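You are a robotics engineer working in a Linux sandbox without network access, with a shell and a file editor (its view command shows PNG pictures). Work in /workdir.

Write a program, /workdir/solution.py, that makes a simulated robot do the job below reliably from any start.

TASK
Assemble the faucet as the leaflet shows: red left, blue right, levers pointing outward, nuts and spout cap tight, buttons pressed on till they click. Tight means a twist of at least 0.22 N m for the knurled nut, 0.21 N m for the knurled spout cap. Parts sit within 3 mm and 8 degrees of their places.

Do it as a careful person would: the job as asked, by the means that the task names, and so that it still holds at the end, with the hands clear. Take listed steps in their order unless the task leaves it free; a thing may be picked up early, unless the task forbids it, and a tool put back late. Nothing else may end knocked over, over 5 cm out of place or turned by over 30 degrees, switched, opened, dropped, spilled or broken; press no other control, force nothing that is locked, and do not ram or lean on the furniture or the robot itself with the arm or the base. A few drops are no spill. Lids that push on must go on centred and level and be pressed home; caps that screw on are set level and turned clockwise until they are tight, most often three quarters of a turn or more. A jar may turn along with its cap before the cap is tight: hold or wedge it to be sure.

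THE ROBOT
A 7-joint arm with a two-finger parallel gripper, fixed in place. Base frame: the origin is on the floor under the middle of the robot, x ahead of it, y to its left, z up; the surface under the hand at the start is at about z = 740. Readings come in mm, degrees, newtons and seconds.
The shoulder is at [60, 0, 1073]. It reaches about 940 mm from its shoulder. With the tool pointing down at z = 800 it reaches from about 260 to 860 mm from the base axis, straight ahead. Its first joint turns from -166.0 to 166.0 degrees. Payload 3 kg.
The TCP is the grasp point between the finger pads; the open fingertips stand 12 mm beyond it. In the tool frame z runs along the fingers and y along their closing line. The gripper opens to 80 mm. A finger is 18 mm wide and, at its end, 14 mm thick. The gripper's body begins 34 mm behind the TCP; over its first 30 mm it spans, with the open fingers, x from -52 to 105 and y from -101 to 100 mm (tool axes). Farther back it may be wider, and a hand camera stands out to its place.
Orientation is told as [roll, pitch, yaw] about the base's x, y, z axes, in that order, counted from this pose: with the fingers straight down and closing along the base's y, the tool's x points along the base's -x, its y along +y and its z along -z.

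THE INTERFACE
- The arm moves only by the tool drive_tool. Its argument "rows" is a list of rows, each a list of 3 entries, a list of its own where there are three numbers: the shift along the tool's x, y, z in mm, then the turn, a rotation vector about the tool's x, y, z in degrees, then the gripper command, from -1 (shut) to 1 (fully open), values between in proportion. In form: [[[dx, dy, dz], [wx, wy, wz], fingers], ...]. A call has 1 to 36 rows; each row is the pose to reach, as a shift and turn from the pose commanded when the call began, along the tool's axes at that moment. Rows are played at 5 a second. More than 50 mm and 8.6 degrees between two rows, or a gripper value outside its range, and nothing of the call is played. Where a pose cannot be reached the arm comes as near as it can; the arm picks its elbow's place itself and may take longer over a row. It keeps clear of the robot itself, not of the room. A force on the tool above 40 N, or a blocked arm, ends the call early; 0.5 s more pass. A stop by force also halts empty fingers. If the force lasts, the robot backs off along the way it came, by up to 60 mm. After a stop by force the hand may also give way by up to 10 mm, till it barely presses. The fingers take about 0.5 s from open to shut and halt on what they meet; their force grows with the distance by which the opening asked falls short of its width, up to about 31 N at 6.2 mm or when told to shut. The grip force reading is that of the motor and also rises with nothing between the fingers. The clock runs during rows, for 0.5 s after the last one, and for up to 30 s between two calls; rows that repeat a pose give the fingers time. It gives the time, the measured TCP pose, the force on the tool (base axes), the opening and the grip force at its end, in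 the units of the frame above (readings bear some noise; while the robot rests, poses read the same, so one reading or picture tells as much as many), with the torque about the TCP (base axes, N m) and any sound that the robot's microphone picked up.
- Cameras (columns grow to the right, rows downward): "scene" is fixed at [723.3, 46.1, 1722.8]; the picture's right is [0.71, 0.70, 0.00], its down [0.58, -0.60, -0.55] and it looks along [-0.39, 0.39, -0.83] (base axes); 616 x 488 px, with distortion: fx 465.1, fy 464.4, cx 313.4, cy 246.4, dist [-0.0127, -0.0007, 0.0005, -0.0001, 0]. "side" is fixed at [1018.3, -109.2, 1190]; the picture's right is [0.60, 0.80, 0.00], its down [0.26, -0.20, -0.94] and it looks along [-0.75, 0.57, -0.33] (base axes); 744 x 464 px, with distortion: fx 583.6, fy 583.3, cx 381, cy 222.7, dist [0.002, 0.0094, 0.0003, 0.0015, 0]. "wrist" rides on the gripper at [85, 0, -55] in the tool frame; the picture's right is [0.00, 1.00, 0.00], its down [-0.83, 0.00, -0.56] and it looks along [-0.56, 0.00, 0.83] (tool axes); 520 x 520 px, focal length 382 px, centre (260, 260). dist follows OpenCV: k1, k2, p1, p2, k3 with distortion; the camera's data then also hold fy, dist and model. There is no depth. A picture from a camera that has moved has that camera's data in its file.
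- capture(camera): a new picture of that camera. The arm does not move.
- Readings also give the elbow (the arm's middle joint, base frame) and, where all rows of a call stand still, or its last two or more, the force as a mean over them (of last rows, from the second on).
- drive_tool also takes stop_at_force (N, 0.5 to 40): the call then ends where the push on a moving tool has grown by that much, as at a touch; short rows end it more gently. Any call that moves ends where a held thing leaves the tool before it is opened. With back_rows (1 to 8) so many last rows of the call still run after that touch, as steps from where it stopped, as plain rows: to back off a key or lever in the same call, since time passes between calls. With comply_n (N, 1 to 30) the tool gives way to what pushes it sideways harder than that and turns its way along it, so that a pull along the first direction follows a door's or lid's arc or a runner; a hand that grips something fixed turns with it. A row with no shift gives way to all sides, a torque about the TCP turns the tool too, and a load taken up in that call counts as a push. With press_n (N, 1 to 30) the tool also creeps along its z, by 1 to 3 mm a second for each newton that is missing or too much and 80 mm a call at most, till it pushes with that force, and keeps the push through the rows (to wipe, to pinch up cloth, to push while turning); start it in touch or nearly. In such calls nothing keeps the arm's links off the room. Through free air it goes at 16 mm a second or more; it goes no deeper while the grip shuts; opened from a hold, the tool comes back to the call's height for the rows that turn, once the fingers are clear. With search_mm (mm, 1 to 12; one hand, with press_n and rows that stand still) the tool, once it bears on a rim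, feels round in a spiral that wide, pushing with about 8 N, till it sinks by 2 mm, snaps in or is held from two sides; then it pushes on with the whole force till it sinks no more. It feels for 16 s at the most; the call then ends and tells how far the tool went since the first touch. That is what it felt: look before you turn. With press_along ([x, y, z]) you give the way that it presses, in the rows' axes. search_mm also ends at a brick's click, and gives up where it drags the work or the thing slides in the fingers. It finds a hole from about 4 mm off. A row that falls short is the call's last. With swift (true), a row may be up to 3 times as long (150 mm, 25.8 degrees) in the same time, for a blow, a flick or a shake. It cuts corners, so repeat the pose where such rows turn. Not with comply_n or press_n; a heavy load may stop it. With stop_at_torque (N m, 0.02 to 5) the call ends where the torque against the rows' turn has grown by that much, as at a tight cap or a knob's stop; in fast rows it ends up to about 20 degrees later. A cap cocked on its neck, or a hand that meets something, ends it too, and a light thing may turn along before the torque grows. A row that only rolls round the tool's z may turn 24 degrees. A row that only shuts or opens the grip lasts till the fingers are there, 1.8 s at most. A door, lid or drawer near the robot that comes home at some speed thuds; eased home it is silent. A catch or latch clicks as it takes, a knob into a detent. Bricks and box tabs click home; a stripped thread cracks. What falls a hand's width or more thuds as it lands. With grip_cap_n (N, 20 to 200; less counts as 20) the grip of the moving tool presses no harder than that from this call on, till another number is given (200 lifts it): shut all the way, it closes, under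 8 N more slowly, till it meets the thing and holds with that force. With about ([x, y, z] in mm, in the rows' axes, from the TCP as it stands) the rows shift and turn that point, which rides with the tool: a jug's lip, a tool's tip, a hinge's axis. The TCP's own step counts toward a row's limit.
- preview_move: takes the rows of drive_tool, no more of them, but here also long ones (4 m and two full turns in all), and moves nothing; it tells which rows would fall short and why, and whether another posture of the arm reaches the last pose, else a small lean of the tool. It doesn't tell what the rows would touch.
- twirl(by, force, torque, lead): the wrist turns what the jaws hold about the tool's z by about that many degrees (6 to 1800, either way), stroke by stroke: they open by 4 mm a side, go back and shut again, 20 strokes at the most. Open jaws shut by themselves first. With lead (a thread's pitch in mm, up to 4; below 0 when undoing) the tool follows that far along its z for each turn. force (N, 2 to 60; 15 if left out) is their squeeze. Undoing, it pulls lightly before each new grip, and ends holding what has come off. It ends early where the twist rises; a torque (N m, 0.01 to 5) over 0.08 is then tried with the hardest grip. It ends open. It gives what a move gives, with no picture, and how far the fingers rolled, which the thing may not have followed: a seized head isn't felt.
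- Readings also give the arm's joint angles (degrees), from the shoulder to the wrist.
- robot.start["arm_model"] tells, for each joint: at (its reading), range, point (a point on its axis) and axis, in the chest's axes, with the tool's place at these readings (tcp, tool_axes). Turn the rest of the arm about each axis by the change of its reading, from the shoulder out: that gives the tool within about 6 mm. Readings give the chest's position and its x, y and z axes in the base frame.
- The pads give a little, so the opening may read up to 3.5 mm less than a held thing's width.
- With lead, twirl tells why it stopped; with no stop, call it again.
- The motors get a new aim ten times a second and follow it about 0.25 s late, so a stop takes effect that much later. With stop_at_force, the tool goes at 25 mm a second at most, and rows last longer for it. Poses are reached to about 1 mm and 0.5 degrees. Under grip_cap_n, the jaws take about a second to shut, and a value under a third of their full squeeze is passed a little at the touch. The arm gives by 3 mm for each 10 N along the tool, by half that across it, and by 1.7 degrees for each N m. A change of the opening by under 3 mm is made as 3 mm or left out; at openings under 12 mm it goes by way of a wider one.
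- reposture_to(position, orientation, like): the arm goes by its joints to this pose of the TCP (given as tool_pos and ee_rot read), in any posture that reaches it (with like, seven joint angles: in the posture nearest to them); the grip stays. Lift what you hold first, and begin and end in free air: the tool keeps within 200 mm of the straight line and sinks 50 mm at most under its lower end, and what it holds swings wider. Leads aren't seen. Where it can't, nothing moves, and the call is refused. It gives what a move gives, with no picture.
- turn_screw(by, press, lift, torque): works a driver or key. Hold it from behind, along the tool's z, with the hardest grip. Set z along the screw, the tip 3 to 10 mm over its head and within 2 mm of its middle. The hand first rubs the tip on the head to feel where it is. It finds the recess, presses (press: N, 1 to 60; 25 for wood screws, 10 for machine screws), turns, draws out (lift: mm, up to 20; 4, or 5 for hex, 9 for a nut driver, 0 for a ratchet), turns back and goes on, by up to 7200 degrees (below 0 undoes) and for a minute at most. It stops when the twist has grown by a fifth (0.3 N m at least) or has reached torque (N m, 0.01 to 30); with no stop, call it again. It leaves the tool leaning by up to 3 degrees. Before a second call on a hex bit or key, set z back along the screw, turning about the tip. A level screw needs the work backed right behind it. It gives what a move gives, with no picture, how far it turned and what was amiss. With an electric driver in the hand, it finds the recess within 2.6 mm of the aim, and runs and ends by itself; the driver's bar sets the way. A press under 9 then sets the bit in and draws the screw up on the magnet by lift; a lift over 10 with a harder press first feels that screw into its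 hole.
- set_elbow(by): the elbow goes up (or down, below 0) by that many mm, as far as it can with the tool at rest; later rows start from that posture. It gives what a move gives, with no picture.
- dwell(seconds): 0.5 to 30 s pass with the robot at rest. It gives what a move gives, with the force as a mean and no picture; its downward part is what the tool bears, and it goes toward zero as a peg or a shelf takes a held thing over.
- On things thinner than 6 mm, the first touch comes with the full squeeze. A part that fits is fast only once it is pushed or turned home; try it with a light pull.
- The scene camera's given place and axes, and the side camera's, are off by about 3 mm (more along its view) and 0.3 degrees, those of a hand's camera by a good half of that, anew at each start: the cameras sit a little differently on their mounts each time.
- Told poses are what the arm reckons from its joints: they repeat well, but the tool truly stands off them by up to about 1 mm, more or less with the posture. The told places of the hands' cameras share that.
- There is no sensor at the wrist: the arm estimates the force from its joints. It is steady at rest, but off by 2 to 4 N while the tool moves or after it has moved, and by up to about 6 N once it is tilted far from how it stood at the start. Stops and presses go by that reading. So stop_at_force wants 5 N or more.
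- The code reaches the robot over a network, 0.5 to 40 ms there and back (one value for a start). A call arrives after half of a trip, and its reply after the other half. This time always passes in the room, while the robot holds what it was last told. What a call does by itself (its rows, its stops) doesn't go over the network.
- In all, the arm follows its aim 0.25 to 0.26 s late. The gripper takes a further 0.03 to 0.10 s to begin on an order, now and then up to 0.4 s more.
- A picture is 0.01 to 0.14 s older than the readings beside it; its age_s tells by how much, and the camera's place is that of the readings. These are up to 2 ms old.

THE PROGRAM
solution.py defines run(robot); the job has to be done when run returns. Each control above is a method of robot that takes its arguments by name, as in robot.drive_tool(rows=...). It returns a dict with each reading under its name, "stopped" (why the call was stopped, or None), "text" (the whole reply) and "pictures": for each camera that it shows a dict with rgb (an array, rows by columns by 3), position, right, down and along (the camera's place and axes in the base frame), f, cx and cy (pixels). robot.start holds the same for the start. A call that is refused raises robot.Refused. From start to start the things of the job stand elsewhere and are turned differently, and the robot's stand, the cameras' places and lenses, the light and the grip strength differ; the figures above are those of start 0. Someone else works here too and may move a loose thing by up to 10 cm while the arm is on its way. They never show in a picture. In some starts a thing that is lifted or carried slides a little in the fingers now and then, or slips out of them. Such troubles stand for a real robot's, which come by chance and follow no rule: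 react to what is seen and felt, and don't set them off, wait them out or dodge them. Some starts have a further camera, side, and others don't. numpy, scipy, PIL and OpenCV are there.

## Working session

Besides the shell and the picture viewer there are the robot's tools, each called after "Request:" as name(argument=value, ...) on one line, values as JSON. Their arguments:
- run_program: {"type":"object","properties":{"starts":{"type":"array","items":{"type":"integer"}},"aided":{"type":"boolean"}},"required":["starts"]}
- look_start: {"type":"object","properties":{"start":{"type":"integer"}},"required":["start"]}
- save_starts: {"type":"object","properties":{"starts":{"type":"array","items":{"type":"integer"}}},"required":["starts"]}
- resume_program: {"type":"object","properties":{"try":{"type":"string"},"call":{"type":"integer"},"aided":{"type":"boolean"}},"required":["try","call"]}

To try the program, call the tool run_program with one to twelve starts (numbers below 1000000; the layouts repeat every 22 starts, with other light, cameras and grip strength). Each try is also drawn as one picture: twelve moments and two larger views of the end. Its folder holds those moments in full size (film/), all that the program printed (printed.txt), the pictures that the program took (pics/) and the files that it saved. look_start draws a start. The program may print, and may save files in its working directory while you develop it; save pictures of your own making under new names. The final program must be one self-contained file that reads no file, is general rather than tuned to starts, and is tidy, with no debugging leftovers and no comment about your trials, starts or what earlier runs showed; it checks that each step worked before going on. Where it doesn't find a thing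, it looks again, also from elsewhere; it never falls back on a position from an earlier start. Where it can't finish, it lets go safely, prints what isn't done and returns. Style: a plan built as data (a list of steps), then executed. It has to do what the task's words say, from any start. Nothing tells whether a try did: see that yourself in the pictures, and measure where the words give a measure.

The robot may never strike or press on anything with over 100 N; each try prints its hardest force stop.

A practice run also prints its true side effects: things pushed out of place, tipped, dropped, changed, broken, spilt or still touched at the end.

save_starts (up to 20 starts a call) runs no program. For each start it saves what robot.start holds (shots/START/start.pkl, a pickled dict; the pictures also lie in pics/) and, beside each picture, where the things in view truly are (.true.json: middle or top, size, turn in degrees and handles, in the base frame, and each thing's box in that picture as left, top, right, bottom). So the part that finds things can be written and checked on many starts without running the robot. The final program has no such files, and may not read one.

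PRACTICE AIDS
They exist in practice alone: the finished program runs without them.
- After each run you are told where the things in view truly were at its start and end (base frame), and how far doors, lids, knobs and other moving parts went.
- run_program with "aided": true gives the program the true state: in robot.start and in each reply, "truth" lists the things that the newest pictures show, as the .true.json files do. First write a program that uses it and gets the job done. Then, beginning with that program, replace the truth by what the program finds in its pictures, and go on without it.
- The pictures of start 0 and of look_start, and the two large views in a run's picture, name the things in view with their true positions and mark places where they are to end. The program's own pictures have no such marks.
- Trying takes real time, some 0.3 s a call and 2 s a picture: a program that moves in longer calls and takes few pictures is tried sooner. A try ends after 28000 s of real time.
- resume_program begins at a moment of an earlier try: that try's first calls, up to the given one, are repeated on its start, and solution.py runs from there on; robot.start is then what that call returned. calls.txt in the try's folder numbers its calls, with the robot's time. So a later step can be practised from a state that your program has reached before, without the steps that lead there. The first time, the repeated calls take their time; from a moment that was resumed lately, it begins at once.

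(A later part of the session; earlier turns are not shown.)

View /workdir/tmp/m.png

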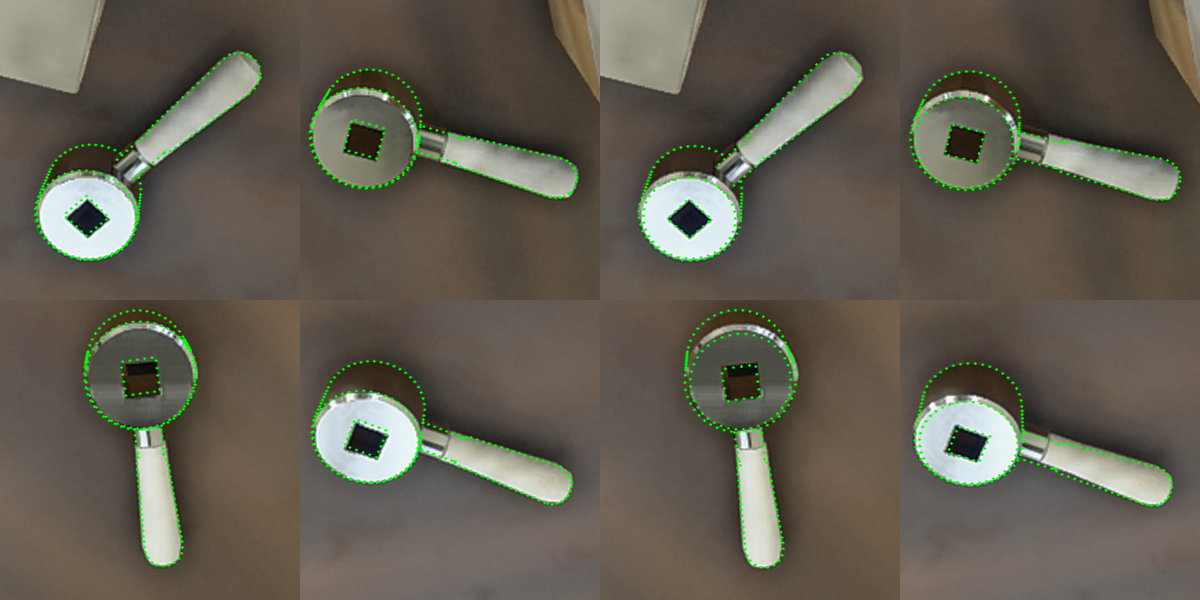

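```bash
cd /workdir; wc -l src/*; cat src/a_base* src/b_hand* src/c_view*
```

```text
   117 src/a_base.py
   192 src/b_hand.py
   121 src/c_view.py
   202 src/d_shapes.py
   134 src/e_match.py
   220 src/e_parts.py
    74 src/f_room.py
   139 src/g_move.py
   158 src/h_survey.py
   150 src/i_grasp.py
   211 src/j_handle.py
   266 src/k_job.py
    11 src/l_run.py
  1995 total
"""Assembles the vanity faucet in the order of its leaflet.

Lengths are in mm, angles in degrees. A pose is a 4 x 4 matrix in the base frame. The deck's frame
has its origin at the foot of the middle shank, x towards the blue valve, y towards the leaflet. A
part's frame has its origin in the middle of its underside, z along its bore, and x along its lever,
keys or tube.
"""
from collections import namedtuple
from functools import cached_property, lru_cache
from itertools import islice

import cv2
import numpy as np
from scipy.ndimage import maximum_filter1d
from scipy.spatial import ConvexHull
from scipy.spatial.transform import Rotation

UP = np.array([0.0, 0.0, 1.0])
TABLE_Z, TABLE_HALF_LENGTH, TABLE_FRONT, TABLE_BACK = 740.0, 640.0, -280.0, 435.0
DECK_HEIGHT = 72.0
VALVE_X = 102.0


class Trouble(Exception):
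    """One attempt at a step went wrong."""


# ------------------------------------------------------------------------------------ geometry

def unit(v):
    v = np.asarray(v, float)
    return v / (np.linalg.norm(v, axis=-1, keepdims=True) + 1e-12)


def ramp(value, low, high):
    return np.clip((value - low) / (high - low), 0, 1)


def wrap(angle, middle=0.0):
    return (angle - middle + 180.0) % 360.0 - 180.0 + middle


def bearing(v):
    return np.degrees(np.arctan2(v[1], v[0]))


def towards(angle):
    return np.array([np.cos(np.radians(angle)), np.sin(np.radians(angle)), 0.0])


def frame(origin=(0, 0, 0), yaw=0.0, pitch=0.0, roll=0.0):
    pose = np.eye(4)
    pose[:3, :3] = Rotation.from_euler("ZYX", [yaw, pitch, roll], degrees=True).as_matrix()
    pose[:3, 3] = origin
    return pose


FINGERS_DOWN = np.diag([-1.0, 1.0, -1.0, 1.0])


def tool_frame(origin, yaw, pitch=0.0, roll=0.0):
    """With a pitch above zero the hand leans towards its yaw and the camera rises over the TCP."""
    return frame(origin, yaw, pitch, roll) @ FINGERS_DOWN


def tool_angles(pose):
    return Rotation.from_matrix((pose @ FINGERS_DOWN)[:3, :3]).as_euler("ZYX", degrees=True)


def inverse(pose):
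    result = np.eye(4)
    result[:3, :3] = pose[:3, :3].T
    result[:3, 3] = -pose[:3, :3].T @ pose[:3, 3]
    return result


def carry(pose, points):
    return np.asarray(points, float) @ pose[:3, :3].T + pose[:3, 3]


def shifted(pose, shift):
    result = pose.copy()
    result[:3, 3] += shift
    return result


def turned(pose, rotvec, about):
    motion = np.eye(4)
    motion[:3, :3] = Rotation.from_rotvec(rotvec, degrees=True).as_matrix()
    motion[:3, 3] = about - motion[:3, :3] @ about
    return motion @ pose


def nudged(pose, twist):
    motion = np.eye(4)
    motion[:3, :3] = Rotation.from_rotvec(twist[3:], degrees=True).as_matrix()
    motion[:3, 3] = twist[:3]
    return pose @ motion


def difference(start, end):
    """Shift and rotation vector from one pose to another, in the axes of the first."""
    step = inverse(start) @ end
    return step[:3, 3], Rotation.from_matrix(step[:3, :3]).as_rotvec(degrees=True)


def tilt_of(pose):
    return np.degrees(np.arccos(np.clip(pose[2, 2], -1, 1)))


def lattice(*axes):
    return np.stack(np.meshgrid(*axes, indexing="ij"), -1).reshape(-1, len(axes)).astype(float)


def span(half, step):
    count = int(half // step)
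    return np.arange(-count, count + 1) * float(step)
# ------------------------------------------------------------------------------- hand and arm

CAMERA_MOUNT = np.array([[0.0, -0.82708, -0.56208, 85.0],
                         [1.0, 0.0, 0.0, 0.0],
                         [0.0, -0.56208, 0.82708, -55.0],
                         [0.0, 0.0, 0.0, 1.0]])
CAMERA_SLANT = 34.2
FINGER_TIP = 12.0
PALM = 34.5
BODY_BOXES = [((-21, 21), (-96, 96), (-42, -PALM)), ((-27, 27), (-102, 102), (-62, -42)),
              ((-33, 33), (-104, 104), (-104, -62)), ((-53, -30), (-19, 19), (-86, -43)),
              ((72, 115), (-17, 17), (-90, -48)), ((30, 80), (-8, 8), (-104, -68)),
              ((-52, 52), (-52, 52), (-240, -104))]


def finger_boxes(opening):
    """Each box is its ranges along the tool's x, y and z."""
    half = opening / 2
    boxes = [((-9, 9), (half, half + 14.5), (-7, FINGER_TIP)),
             ((-10, 10), (half + 7, half + 21), (-17, -7)),
             ((-11, 11), (half + 10, half + 27), (-PALM, -17))]
    return boxes + [(x, (-y[1], -y[0]), z) for x, y, z in boxes]


def box_skin(boxes, step):
    skins = []
    for box in boxes:
        points = lattice(*[np.linspace(a, b, int(np.ceil((b - a) / step)) + 1) for a, b in box])
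        low, high = np.array(box, float).T
        skins.append(points[((points == low) | (points == high)).any(1)])
    return np.vstack(skins)


BODY_SKIN = np.vstack([box_skin(BODY_BOXES[:1], 7), box_skin(BODY_BOXES[1:-1], 11),
                       box_skin(BODY_BOXES[-1:], 26)])
LINK_SKIN = 55 * np.vstack([-UP, *[np.cos(dip) * towards(angle) - np.sin(dip) * UP
                                   for dip in (0, np.pi / 4) for angle in range(0, 360, 45)]])
UPPER_ARM, FOREARM, FOREARM_KINK, WRIST_OFFSET, HAND_LENGTH = 326.6, 392.8, 12.1, 88.0, 207.0

MAST = np.array([-160.0, 170.0])
FELL_SHORT = "it fell short of its aim"

Posture = namedtuple("Posture", "wrist forearm hinge stretch roll bend twist")


@lru_cache(maxsize=None)
def finger_skin(opening, step=5.0):
    return box_skin(finger_boxes(opening), step)


def riding(poses, points):
    points, poses = points.astype(np.float32), poses.astype(np.float32)
    return points @ poses[:, :3, :3].transpose(0, 2, 1) + poses[:, None, :3, 3]


def posture_for(shoulder, poses):
    """How the arm stands, with its elbow up, at each of the poses."""
    def dot(a, b):
        return (a * b).sum(-1)

    def square_to(v, axis):
        return unit(v - dot(v, axis)[:, None] * axis)

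    along = poses[:, :3, 2]
    flange = poses[:, :3, 3] - HAND_LENGTH * along
    offset = square_to(unit((flange - shoulder) * [1, 1, 0]) + 0.3 * UP, along)
    for _ in range(6):
        wrist = flange - WRIST_OFFSET * offset
        stretch, line = np.linalg.norm(wrist - shoulder, axis=1), unit(wrist - shoulder)
        cosine = (stretch ** 2 + FOREARM ** 2 - UPPER_ARM ** 2) / (2 * stretch * FOREARM)
        dip = np.arccos(np.clip(cosine, -1, 1))[:, None] + np.radians(FOREARM_KINK)
        forearm = np.cos(dip) * line - np.sin(dip) * square_to(UP, line)
        offset = square_to(forearm, along)
    hinge = unit(np.cross(forearm, along))
    roll = np.arccos(np.clip(dot(hinge, unit(np.cross(UP, line))), -1, 1))
    bend = np.arccos(np.clip(dot(forearm, along), -1, 1))
    twist = np.arctan2(dot(offset, poses[:, :3, 1]), -dot(offset, poses[:, :3, 0]))
    return Posture(wrist, forearm, hinge, stretch, np.degrees(roll), np.degrees(bend),
                   wrap(np.degrees(twist), -45))


def line_between(start, end, step, turn=7.5):
    shift, rotvec = difference(start, end)
    count = max(1, int(np.ceil(np.linalg.norm(shift) / step)), int(np.ceil(np.linalg.norm(rotvec) / turn)))
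    return [nudged(start, np.append(shift, rotvec) * k / count) for k in range(1, count + 1)]


class Arm:
    """The robot's controls, in poses of the base frame."""

    def __init__(self, robot):
        self.robot, self.reading = robot, robot.start
        self.shoulder = np.add(robot.start["chest position"], robot.start["arm_model"]["point"][1])
        self.mount, self.heard = CAMERA_MOUNT, ""
        self.fingers = min(self.opening / 40 - 1, 1.0)

    @property
    def pose(self):
        roll, pitch, yaw = self.reading["ee_rot"]
        return tool_frame(self.reading["tool_pos"], yaw, pitch, roll)

    @property
    def opening(self):
        return self.reading["opening"]

    def strain(self, poses):
        """0 where the arm is at ease, 1 or more at the end of its reach or of a joint's range."""
        arm = posture_for(self.shoulder, poses)
        return (np.maximum((arm.stretch - 620) / 94, 0) ** 4 + np.maximum(arm.stretch - 714, 0) / 5
                + np.maximum((330 - arm.stretch) / 90, 0) ** 2
                + np.maximum((40 - arm.bend) / 28, 0) ** 2 + np.maximum((arm.roll - 50) / 60, 0) ** 2
                + np.maximum((abs(arm.twist + 45) - 115) / 42, 0) ** 2
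                + np.maximum((290 - np.linalg.norm(arm.wrist[:, :2] - MAST, axis=1)) / 110, 0) ** 2)

    def link_points(self, poses):
        """Points on the undersides of balls that cover the wrist and the forearm."""
        arm = posture_for(self.shoulder, poses)
        return np.concatenate([(arm.wrist + side * arm.hinge - back * arm.forearm)[:, None] + LINK_SKIN
                               for back, sides in ((0, 80), (60, 70), (120, 45), (180, 20), (240, 10))
                               for side in (-sides, 0, sides)], 1)

    def rows(self, path):
        """The path as rows; their turns run on past half a circle."""
        here, rows, turn = self.pose, [], np.zeros(3)
        for pose in path:
            shift, rotvec = difference(here, pose)
            turn = min(rotvec, rotvec - 360 * unit(rotvec), key=lambda way: np.linalg.norm(way - turn))
            rows.append([shift.tolist(), turn.tolist(), self.fingers])
        return rows

    def drive(self, path, **options):
        self.reading = self.robot.drive_tool(rows=self.rows(path), **options)
        self.heard += str(self.reading.get("heard") or "")
        return self.reading["stopped"]

    def can_follow(self, path):
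        picked = np.unique(np.linspace(0, len(path) - 1, 36).round().astype(int))
        try:
            return "would fall short" not in self.robot.preview_move(rows=self.rows([path[k] for k in picked]))
        except self.robot.Refused:
            return False

    def follow(self, waypoints, step=45.0, turn=7.5, **options):
        """Goes through the waypoints. Tells why it was stopped, or None."""
        path = [self.pose]
        for waypoint in waypoints:
            path += line_between(path[-1], waypoint, step, turn)
        for first in range(1, len(path), 22):
            shift, rotvec = difference(self.pose, path[first - 1])
            if np.linalg.norm(shift) > 4.5 or np.linalg.norm(rotvec) > 1.0 + 7.5 - turn:
                return FELL_SHORT
            if self.drive(path[first:first + 22], **options):
                return self.reading["stopped"]
        shift, rotvec = difference(self.pose, path[-1])
        return FELL_SHORT if np.linalg.norm(shift) > 5 or np.linalg.norm(rotvec) > 2.5 else None

    def settle(self, pose, within=0.5):
        for _ in range(4):
            shift, rotvec = difference(self.pose, pose)
            if np.linalg.norm(shift) < within and np.linalg.norm(rotvec) < 0.6:
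                return
            self.follow([pose, pose])

    def reposture(self, pose, like):
        yaw, pitch, roll = tool_angles(pose)
        try:
            self.reading = self.robot.reposture_to(position=pose[:3, 3].tolist(), orientation=[roll, pitch, yaw],
                                                   like=like)
        except self.robot.Refused:
            return FELL_SHORT
        return self.reading["stopped"]

    def open(self, opening):
        self.fingers = float(np.clip(opening / 40 - 1, -1, 1))
        self.drive([self.pose] * 3)

    def photograph(self):
        self.reading = self.robot.dwell(seconds=0.5)
        picture = self.robot.capture(camera="wrist")["pictures"]["wrist"]
        return View(picture, self.pose, self.mount, self.opening)

    def fixed_view(self):
        return View(self.robot.capture(camera="scene")["pictures"]["scene"])

    def push(self, force, path=None, **options):
        """Presses straight down."""
        return self.drive(path or [self.pose] * 8, press_n=force, press_along=(-self.pose[2, :3]).tolist(), **options)

    def twirl(self, **options):
        self.reading = self.robot.twirl(**options)
        self.fingers = min(self.opening / 40 - 1, 1.0)
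        return self.reading["stopped"]
# ------------------------------------------------------------------------------------ pictures

def sample(image, uv, beyond=0):
    """Bilinear look-up at pixel positions of any shape."""
    flat = uv.reshape(-1, 2).astype(np.float32)
    flat = np.vstack([flat, np.zeros((-len(flat) % 1024, 2), np.float32)]).reshape(-1, 1024, 2)
    values = cv2.remap(image, flat, None, cv2.INTER_LINEAR, borderValue=(beyond,) * 4)
    return values.reshape((-1,) + image.shape[2:])[:uv.size // 2].reshape(uv.shape[:-1] + image.shape[2:])


class Chart:
    """Values from -1 to 1 for each pixel, packed into bytes; 0 beyond the border."""

    def __init__(self, values):
        self.packed = np.round(127 * values + 128).astype(np.uint8)

    def at(self, uv):
        return (sample(self.packed, uv, 128) - np.float32(128)) / 127

    def values(self):
        return (self.packed - np.float32(128)) / 127


def edge_field(image, softness=0.035):
    """Direction of the edge at each pixel as a doubled-angle vector, of length 1 at a clear edge."""
    gx = cv2.Sobel(image, cv2.CV_32F, 1, 0, scale=1 / 8)
    gy = cv2.Sobel(image, cv2.CV_32F, 0, 1, scale=1 / 8)
    xx, yy, xy = (gx * gx).mean(-1), (gy * gy).mean(-1), (gx * gy).mean(-1)
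    return np.dstack([xx - yy, 2 * xy]) / (xx + yy + softness ** 2)[..., None]


class View:
    """A picture and the place it was taken from."""

    def __init__(self, picture, tool=None, mount=None, opening=80.0):
        self.picture, self.rgb = picture, np.asarray(picture["rgb"], np.uint8)
        self.focal = np.array([picture["f"], picture.get("fy", picture["f"])])
        self.centre = np.array([picture["cx"], picture["cy"]])
        self.tool, self.opening, self.covers = tool, opening, []
        if tool is None:
            self.pose = np.eye(4)
            self.pose[:3] = np.array([picture[k] for k in ("right", "down", "along", "position")]).T
        else:
            self.pose = tool @ mount

    @property
    def eye(self):
        return self.pose[:3, 3]

    def without(self, covers):
        """The same view, blind wherever one of these convex sets of points shows."""
        view = View(self.picture, self.tool, self.tool is not None and inverse(self.tool) @ self.pose, self.opening)
        view.covers = list(covers)
        return view

    def project(self, points):
        local = (points - self.eye) @ self.pose[:3, :3]
        return self.centre + self.focal * local[..., :2] / np.maximum(local[..., 2:], 1.0)

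    def pixels(self, points):
        return np.clip(self.project(points), -3e4, 3e4).round().astype(np.int32)

    def on_plane(self, uv, z):
        flat = (np.asarray(uv, float) - self.centre) / self.focal
        ray = np.concatenate([flat, np.ones(flat.shape[:-1] + (1,))], -1) @ self.pose[:3, :3].T
        return self.eye + ray * (z - self.eye[2]) / np.minimum(ray[..., 2:], -1e-3)

    def pixel_size(self, point):
        return max((point - self.eye) @ self.pose[:3, 2], 1.0) / self.focal[0]

    def shows(self, points):
        return sample(self.unhidden, self.project(points)) == 1

    @cached_property
    def unhidden(self):
        """1 where the picture shows the room, 0 on the fingers and at its border."""
        mask = np.zeros(self.rgb.shape[:2], np.uint8)
        mask[3:-3, 3:-3] = 1
        fingers = [] if self.tool is None else finger_boxes(self.opening)
        for corners in [carry(self.tool, lattice(*box)) for box in fingers] + self.covers:
            cv2.fillConvexPoly(mask, cv2.convexHull(self.pixels(corners)), 0)
        return cv2.erode(mask, np.ones((5, 5), np.uint8))

    def smooth(self):
        return cv2.GaussianBlur(self.rgb.astype(np.float32), (0, 0), 0.7)

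    def masked(self, layers):
        """The layers where the room shows, and as a last layer where that is."""
        return np.dstack([layers, np.ones_like(self.unhidden)]) * self.unhidden[..., None]

    @cached_property
    def edges_by_roughness(self):
        edges = self.masked(edge_field(np.log(self.smooth() + 20)))
        return [Chart(edges), *[Chart(cv2.GaussianBlur(edges, (0, 0), blur)) for blur in (1.0, 2.2)]]

    def strong_edges(self):
        """Near 1 at edges that are much stronger than wood grain."""
        return np.linalg.norm(edge_field(np.log(self.smooth() + 20), 0.08), axis=-1) * self.unhidden

    @cached_property
    def busy(self):
        return Chart(cv2.blur(self.strong_edges(), (21, 21)))

    @cached_property
    def colours(self):
        """How much each pixel looks like each material, from 0 to 1."""
        smooth = self.smooth()
        red, green, blue = np.moveaxis(np.log(smooth + 8), -1, 0)
        warm, yellow = red - green, green - blue
        maps = {"red": ramp(warm - yellow, 0.35, 0.65) * ramp(warm, 0.5, 0.7),
                "blue": ramp(blue - red, 0.35, 0.65),
                "brass": ramp(yellow - warm, 0.15, 0.35) * ramp(yellow, 0.35, 0.55),
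                "pale": ramp(-abs(red - blue), -0.5, -0.3) * ramp(smooth.min(-1), 60, 100)}
        return {name: Chart(self.masked(layer)) for name, layer in maps.items()}

    def blobs(self, colour, smallest=3):
        """Middles and areas, in pixels, of the patches of one colour."""
        mask = (self.colours[colour].values()[..., 0] > 0.5).astype(np.uint8)
        _, _, stats, middles = cv2.connectedComponentsWithStats(mask)
        keep = stats[1:, cv2.CC_STAT_AREA] >= smallest
        return middles[1:][keep], stats[1:, cv2.CC_STAT_AREA][keep]
```

```bash
cd /workdir; cat src/d_shapes* src/e_match*
```

```text
# -------------------------------------------------------------------------------------- shapes

def circle(radius, z, x=0.0, y=0.0):
    angles = np.radians(np.arange(0, 361, 10))
    return np.column_stack([x + radius * np.cos(angles), y + radius * np.sin(angles), 0 * angles + z])


def rectangle(x, y, z):
    return lattice(x, y, [z])[[0, 1, 3, 2, 0]]


def square(width, z):
    return rectangle((-width / 2, width / 2), (-width / 2, width / 2), z)


def spread(line, step):
    """Evenly spaced points on a polyline, and its direction at each."""
    legs = np.diff(line, axis=0)
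    marks = np.append(0, np.cumsum(np.linalg.norm(legs, axis=1)))
    count = max(int(marks[-1] / step), 4)
    wanted = (np.arange(count) + 0.5) * marks[-1] / count
    leg = np.searchsorted(marks, wanted) - 1
    directions = unit(legs[leg])
    return line[leg] + (wanted - marks[leg])[:, None] * directions, directions


class Solid:
    """A convex body, given by its corners."""

    def __init__(self, corners, colour=None):
        self.corners, self.colour = np.asarray(corners, float), colour
        self.low, self.high = self.corners.min(0), self.corners.max(0)
        self.middle = (self.low + self.high) / 2
        self.radius = np.linalg.norm(self.corners - self.middle, axis=1).max()

    @cached_property
    def faces(self):
        return np.unique(ConvexHull(self.corners).equations.round(4), axis=0)

    def distance(self, points):
        return (points @ self.faces[:, :3].T + self.faces[:, 3]).max(-1)

    def tops(self, pose, spots):
        """Height of its top over each spot (x, y), and 0 beside it."""
        normals = self.faces[:, :3] @ pose[:3, :3].T
        room = normals @ pose[:3, 3] - self.faces[:, 3] - spots @ normals[:, :2].T
        upper = normals[:, 2] > 1e-3
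        tops = (room[:, upper] / normals[upper, 2]).min(1)
        return np.where((room - tops[:, None] * normals[:, 2] > -0.5).all(1), tops, 0)

    def hides(self, eye, points):
        rays = unit(points - eye)
        hidden = np.linalg.norm(np.cross(rays, self.middle - eye), axis=1) < self.radius
        if hidden.any():
            offsets = self.faces[:, 3] + 0.3
            first = self.faces[:, :3] @ eye + offsets
            last = points[hidden] @ self.faces[:, :3].T + offsets
            crossing = first / (first - last + 1e-9)
            enters = np.where(first > last, crossing, 0).max(1)
            leaves = np.where(first > last, 1, crossing).min(1)
            hidden[hidden] = enters < leaves
        return hidden

    def outline(self, eye):
        ahead = unit(self.middle - eye)
        across = np.linalg.svd(ahead[None])[2][1:]
        rays = self.corners - eye
        flat = 1000 * rays @ across.T / np.maximum(rays @ ahead, 1.0)[:, None]
        order = cv2.convexHull(flat.astype(np.float32), returnPoints=False)[:, 0]
        return self.corners[np.append(order, order[0])]


def lathed(profile, colour=None, at=(0, 0)):
    return Solid(np.vstack([circle(radius, z, *at) for radius, z in profile]), colour)


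def block(x, y, z, colour=None):
    return Solid(lattice(x, y, z), colour)


def pipe(start, end, colour=None):
    """A cone between two balls (x, z, radius) in the part's middle plane."""
    ball = np.vstack([circle(np.cos(a), np.sin(a))[:-1:2] for a in np.radians(span(90, 22.5))])
    ends = [np.array([x, 0, z]) + radius * ball[:, [0, 2, 1]] for x, z, radius in (start, end)]
    return Solid(np.vstack(ends), colour)


Sketch = namedtuple("Sketch", "points tangents weight paints")


class Shape:
    """Convex solids, and lines on their faces that show as edges. underside: radii of circles there."""

    def __init__(self, solids, lines=(), outlined=True, underside=()):
        self.solids, self.lines, self.outlined = list(solids), list(lines), outlined
        self.underside = [circle(radius, 0) for radius in underside]
        self.corners = np.vstack([solid.corners for solid in self.solids])
        self.middle = (self.corners.min(0) + self.corners.max(0)) / 2
        self.radius = np.linalg.norm(self.corners - self.middle, axis=1).max()

    @cached_property
    def hub(self):
        """Those of its solids that stand on its axis."""
        return Shape([solid for solid in self.solids if abs(solid.middle[:2]).max() < 0.1])

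    @cached_property
    def filling(self):
        """Points all through it."""
        points = lattice(*[np.arange(low, high, 1.5) for low, high in zip(self.corners.min(0), self.corners.max(0))])
        return points[np.any([solid.distance(points) < 0.5 for solid in self.solids], 0)]

    def hides(self, pose, eye, points, but=None):
        eye, points = carry(inverse(pose), eye), carry(inverse(pose), points)
        hidden = np.zeros(len(points), bool)
        if (np.linalg.norm(np.cross(unit(points - eye), self.middle - eye), axis=1) < self.radius).any():
            for solid in self.solids:
                if solid is not but:
                    hidden |= solid.hides(eye, points)
        return hidden

    def sketch(self, pose, view, step, others=()):
        """The edges and coloured spots that a view should show; others are things in the way."""
        def in_sight(points, but=None):
            hidden = self.hides(pose, view.eye, points, but)
            for other in others:
                hidden |= other.shape.hides(other.pose, view.eye, points)
            return ~hidden

        eye = carry(inverse(pose), view.eye)
        outlines = [spread(solid.outline(eye), step) for solid in self.solids]
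        lines = self.lines + (self.underside if eye[2] < 0 else [])
        edges = [spread(line, step) for line in lines] + (outlines if self.outlined else [])
        points = carry(pose, np.vstack([edge[0] for edge in edges]))
        tangents = np.vstack([edge[1] for edge in edges]) @ pose[:3, :3].T
        own = ~self.hides(pose, view.eye, points)
        seen = in_sight(points)
        paints = []
        for solid, (rim, _) in zip(self.solids, outlines):
            if solid.colour:
                spots = carry(pose, rim[::2] + 0.35 * (solid.middle - rim[::2]))
                paints.append((solid.colour, spots[in_sight(spots, solid)]))
        return Sketch(points[seen], tangents[seen], 1 / max(own.sum(), 1), paints)


def cartridge_shape(colour):
    keys = [block(x, (-2, 2), (19, 23)) for x in ((-15, -9), (9, 15))]
    return Shape([lathed([(10, 0), (10, 30)], colour), lathed([(6.25, 30), (6.25, 52)], "brass"),
                  block((-4, 4), (-4, 4), (52, 72)), lathed([(3, 72), (3, 80)]), *keys],
                 [circle(10, 30), circle(6.25, 52), square(8, 72), circle(3, 80)])


def button_shape(colour):
    return Shape([lathed([(9.5, 0), (9.5, 9.7), (6.5, 11.2), (2, 12)], colour)], underside=(9.2, 3.3))


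SPOUT_TUBE = [(14, 22, 10.2), (38, 30, 10.2), (75, 51, 8.8), (91, 52, 8.5), (101, 45.5, 8.5), (108, 33, 8.5)]
LEVER_HUB = lathed([(13.5, 0), (13.5, 16.7), (12.15, 18)])
SPOUT_HUB = lathed([(18.5, 0), (18.5, 44.6), (17.1, 46)])
SHAPES = {
    "ring": Shape([lathed([(27, 0), (27, 7.6), (25.6, 9)])], [circle(25.6, 9), circle(16.33, 9)],
                  underside=(26.7, 16.8)),
    "nut": Shape([lathed([(20.3, 0), (20.3, 19), (19.2, 20)], "brass")],
                 [circle(19.2, 20), circle(7, 20)], underside=(20, 16.8)),
    "bell": Shape([lathed([(24.3, 0), (24.3, 24), (22.5, 32), (18.5, 40), (12.65, 47)])],
                  [circle(12.65, 47), circle(6.86, 47)], underside=(24, 21.3)),
    "lever": Shape([LEVER_HUB, pipe((14, 11, 3.5), (24, 11, 3.5)), pipe((27, 11, 4.2), (53, 11, 5.5), "pale")],
                   [circle(12.15, 18), square(8.2, 18), square(8.4, 0)], underside=[13.2]),
    "red cartridge": cartridge_shape("red"),
    "blue cartridge": cartridge_shape("blue"),
    "red button": button_shape("red"),
    "blue button": button_shape("blue"),
    "cap": Shape([lathed([(15, 0), (15, 13), (12.5, 16.5), (8, 19), (2, 20)])], [circle(13.5, 16.7)],
                 underside=(14.7, 6.8)),
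    "rod": Shape([lathed([(2.5, 0), (2.5, 69)]), lathed([(4.5, 69), (7, 74), (7, 83), (4.5, 88)])],
                 [circle(4.5, 88)]),
    "spout": Shape([SPOUT_HUB, lathed([(20.5, 0), (20.5, 4)]), lathed([(7.5, 30.5), (7.5, 40.5)], at=(-35, 0)),
                    *[pipe(a, b) for a, b in zip(SPOUT_TUBE, SPOUT_TUBE[1:])]],
                   [circle(17.1, 46), square(14.5, 46), square(14.5, 0), circle(7.5, 40.5, -35),
                    circle(5, 40.5, -35)], underside=[20.2]),
}
DECK_X, DECK_Y = (-150.2, 150.2), (-45.3, 58.4)
DECK_TOP = rectangle(DECK_X, DECK_Y, 0)
FITTINGS = [*[lathed([(16, 0), (16, 24.2)], "brass", (x, 0)) for x in (-VALVE_X, VALVE_X)],
            lathed([(16, 0), (16, 6.8)]), block((-7, 7), (-7, 7), (7, 52), "brass"), lathed([(5.9, 52), (5.9, 68)])]
DECK_FROM_AFAR = Shape([block(DECK_X, DECK_Y, (-1, 0), "pale"), *FITTINGS], [DECK_TOP], outlined=False)
DOTS = {"red": (-VALVE_X, -36), "blue": (VALVE_X, -36)}
BRACKETS = [*[block((x - 11.5, x + 11.5), (-12, 12), (-DECK_HEIGHT, -69)) for x in (-162, 162)],
            *[lathed([(5, -69), (5, -66)], at=(x, 0)) for x in (-162, 162)]]
DECK = Shape([block(DECK_X, DECK_Y, (-DECK_HEIGHT, 0)), *FITTINGS, *BRACKETS,
              *[lathed([(6.25, 0), (6.25, 0.1)], colour, at) for colour, at in DOTS.items()]],
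             [DECK_TOP, *[circle(6.25, 0.1, *at) for at in DOTS.values()], circle(5.45, 0, 0, 35), circle(5.9, 67.9),
              *[circle(radius, z, x) for radius, z in ((15.37, 25.9), (10.53, 24.4)) for x in (-VALVE_X, VALVE_X)]],
             outlined=False)
TRAY = Shape([block((-50, 141), (-25, 99), (0, 6)), block((-14, 14), (-14, 14), (6, 45)),
              block((-50, 54), (43, 89), (6, 18.5)), block((94, 106), (44, 56), (6, 35))],
             [circle(10.5, 18.5, -25.5, 65), circle(10.5, 18.5, 29.5, 65), circle(3.5, 45)])
LEAFLET = Shape([Solid([(x, y, z) for x in (-209, 209) for y, z in ((0, 0), (135, 272), (270, 0))], "pale")],
                [np.array([[-209, 0, 0], [209, 0, 0], [209, 135, 272], [-209, 135, 272], [-209, 0, 0]], float)],
                outlined=False)
SHAPES.update(deck=DECK, tray=TRAY, leaflet=LEAFLET)


# ------------------------------------------------------------------------------------ matching

def image_normals(view, sketch):
    uv = view.project(sketch.points)
    return uv, unit(view.project(sketch.points + 0.2 * sketch.tangents) - uv)[:, ::-1] * [1, -1]


def marks_of(shape, pose, views, shifts=np.zeros((1, 3)), others=(), rough=0):
    """How well the views show the shape at each shift from the pose, from 0 to 1."""
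    hits, seen = np.zeros((2, len(shifts)))
    painted = {}
    for view in views:
        step = rough * max(shape.radius / 12, 2.0) or max(2 * view.pixel_size(pose[:3, 3]), shape.radius / 50)
        sketch = shape.sketch(pose, view, step, others)
        if len(sketch.points) < 4:
            continue
        across, down = image_normals(view, sketch)[1].T
        expected = np.column_stack([across * across - down * down, 2 * across * down])
        field = view.edges_by_roughness[rough].at(view.project(sketch.points + shifts[:, None]))
        hits += (field[..., :2] * expected).sum((1, 2)) * sketch.weight
        seen += field[..., 2].sum(1) * sketch.weight
        for colour, spots in sketch.paints:
            if len(spots):
                found = view.colours[colour].at(view.project(spots + shifts[:, None])).sum(1)
                painted[colour] = painted.get(colour, 0) + found
    marks = np.maximum(hits, 0) / np.maximum(seen, np.clip(0.6 * len(views), 0.6, 1.4))
    for found in painted.values():
        marks *= np.minimum(1.0, 0.15 + 1.7 * (found[:, 0] + 0.3) / (found[:, 1] + 0.6))
    return marks


def sweep(shape, poses, views, shifts, others=(), rough=1):
    """The best mark and pose among the poses, each tried at all shifts."""
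    marks = np.array([marks_of(shape, pose, views, shifts, others, rough) for pose in poses])
    best, shift = np.unravel_index(marks.argmax(), marks.shape)
    return marks.max(), shifted(poses[best], shifts[shift])


def by_mark(found):
    return found[0]


def level_shifts(half, step, heights=(0,)):
    return lattice(span(half, step), span(half, step), heights)


def yawed(pose, angles):
    return [turned(pose, angle * UP, pose[:3, 3]) for angle in angles]


def climb(shape, pose, views, others):
    """Betters a rough pose by small turns and shifts, as long as its mark rises."""
    for angle, step, rough in ((9, 3, 2), (4.5, 1.5, 1), (2.5, 1, 1)):
        turns, shifts, best = np.vstack([np.eye(3), -np.eye(3), [0, 0, 0]]), lattice(*[span(2, 1)] * 3), 0
        for _ in range(6):
            poses = [turned(pose, angle * turn, carry(pose, shape.middle)) for turn in turns]
            mark, pose = sweep(shape, poses, views, step * shifts, others, rough)
            if mark < best + 0.003:
                break
            best = mark
    return pose


def edge_planes(shape, pose, view, reach, others):
    """Model points, and for each the plane through the eye and the edge found near it.

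    The normals are scaled so that distances from the planes come out in pixels."""
    sketch = shape.sketch(pose, view, max(2.5 * view.pixel_size(pose[:3, 3]), shape.radius / 80), others)
    if len(sketch.points) < 4:
        return np.zeros((0, 3)), np.zeros((0, 3)), np.zeros(0), np.zeros(0)
    uv, normals = image_normals(view, sketch)
    offsets = span(reach + 1, 0.5)
    profile = sample(view.smooth(), uv[:, None] + offsets[:, None] * normals[:, None])
    slope = np.linalg.norm(profile[:, 2:] - profile[:, :-2], axis=-1) / (profile[:, 1:-1].mean(-1) + 60)
    before, middle, after = slope[:, :-2], slope[:, 1:-1], slope[:, 2:]
    peaks = (middle >= before) & (middle > after)
    merit = peaks * np.minimum(middle, 0.25) * np.exp(-(offsets[2:-2] / reach) ** 2)
    best = np.arange(len(uv)), merit.argmax(1)
    bend = np.minimum(before - 2 * middle + after, -1e-6)
    misses = offsets[2:-2][best[1]] + 0.25 * ((before - after) / bend)[best] * peaks[best]
    weights = np.clip((middle * peaks)[best] / 0.1 - 0.3, 0, 1) * view.shows(sketch.points)
    moved = [view.project(sketch.points + 0.1 * axis) - uv for axis in np.eye(3)]
    gradients = np.column_stack([10 * (shift * normals).sum(1) for shift in moved])
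    return sketch.points, gradients, misses, weights


def twist_rows(points, gradients, pose):
    """Change of each miss with a shift and a turn (degrees) in the axes of the pose."""
    turning = np.radians(np.cross(points - pose[:3, 3], gradients))
    return np.hstack([gradients @ pose[:3, :3], turning @ pose[:3, :3]])


def robust_step(rows, misses, weights, doubt, so_far, reach):
    """One least-squares step that leaves stray edges out and keeps near the first guess."""
    scaled = rows * doubt
    step = np.zeros(len(doubt))
    for _ in range(6):
        trust = weights / (1 + ((misses - scaled @ step) / (0.3 * reach)) ** 2) ** 2
        step = np.linalg.solve(scaled.T @ (trust[:, None] * scaled) + np.eye(len(doubt)),
                               scaled.T @ (trust * misses) - so_far / np.maximum(doubt, 1e-9))
    return step * doubt


def fit(shape, pose, views, doubt, others=(), pivot=None, reaches=(3, 2.5, 2, 1.5, 1.5)):
    """Draws a pose onto the edges. doubt: its spread along and about the axes of the pivot."""
    pivot = pose if pivot is None else pivot
    held = inverse(pivot) @ pose
    so_far = np.zeros(6)
    for reach in reaches if views else ():
        found = [edge_planes(shape, pivot @ held, view, reach, others) for view in views]
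        points, gradients, misses, weights = map(np.concatenate, zip(*found))
        step = robust_step(twist_rows(points, gradients, pivot), misses, weights,
                           np.array(doubt, float), so_far, reach)
        pivot, so_far = nudged(pivot, step), so_far + step
    return pivot @ held


def fit_deck_and_mount(deck, mount, views):
    """The deck's pose and the camera's place on the hand, from views of the deck from all round."""
    doubt = np.array([10, 10, 5, 0.1, 0.1, 3, 3, 3, 3, 0.4, 0.4, 0.4])
    so_far = np.zeros(12)
    for reach in (8, 6, 4, 3, 2, 1.5, 1.5):
        found = []
        for view in views:
            points, gradients, misses, weights = edge_planes(DECK, deck, view, reach, ())
            rows = np.hstack([twist_rows(points, gradients, deck), -twist_rows(points, gradients, view.pose)])
            found.append((rows, misses, weights))
        step = robust_step(*map(np.concatenate, zip(*found)), doubt, so_far, reach)
        deck, mount, so_far = nudged(deck, step[:6]), nudged(mount, step[6:]), so_far + step
        for view in views:
            view.pose = view.tool @ mount
    return deck, mount
```

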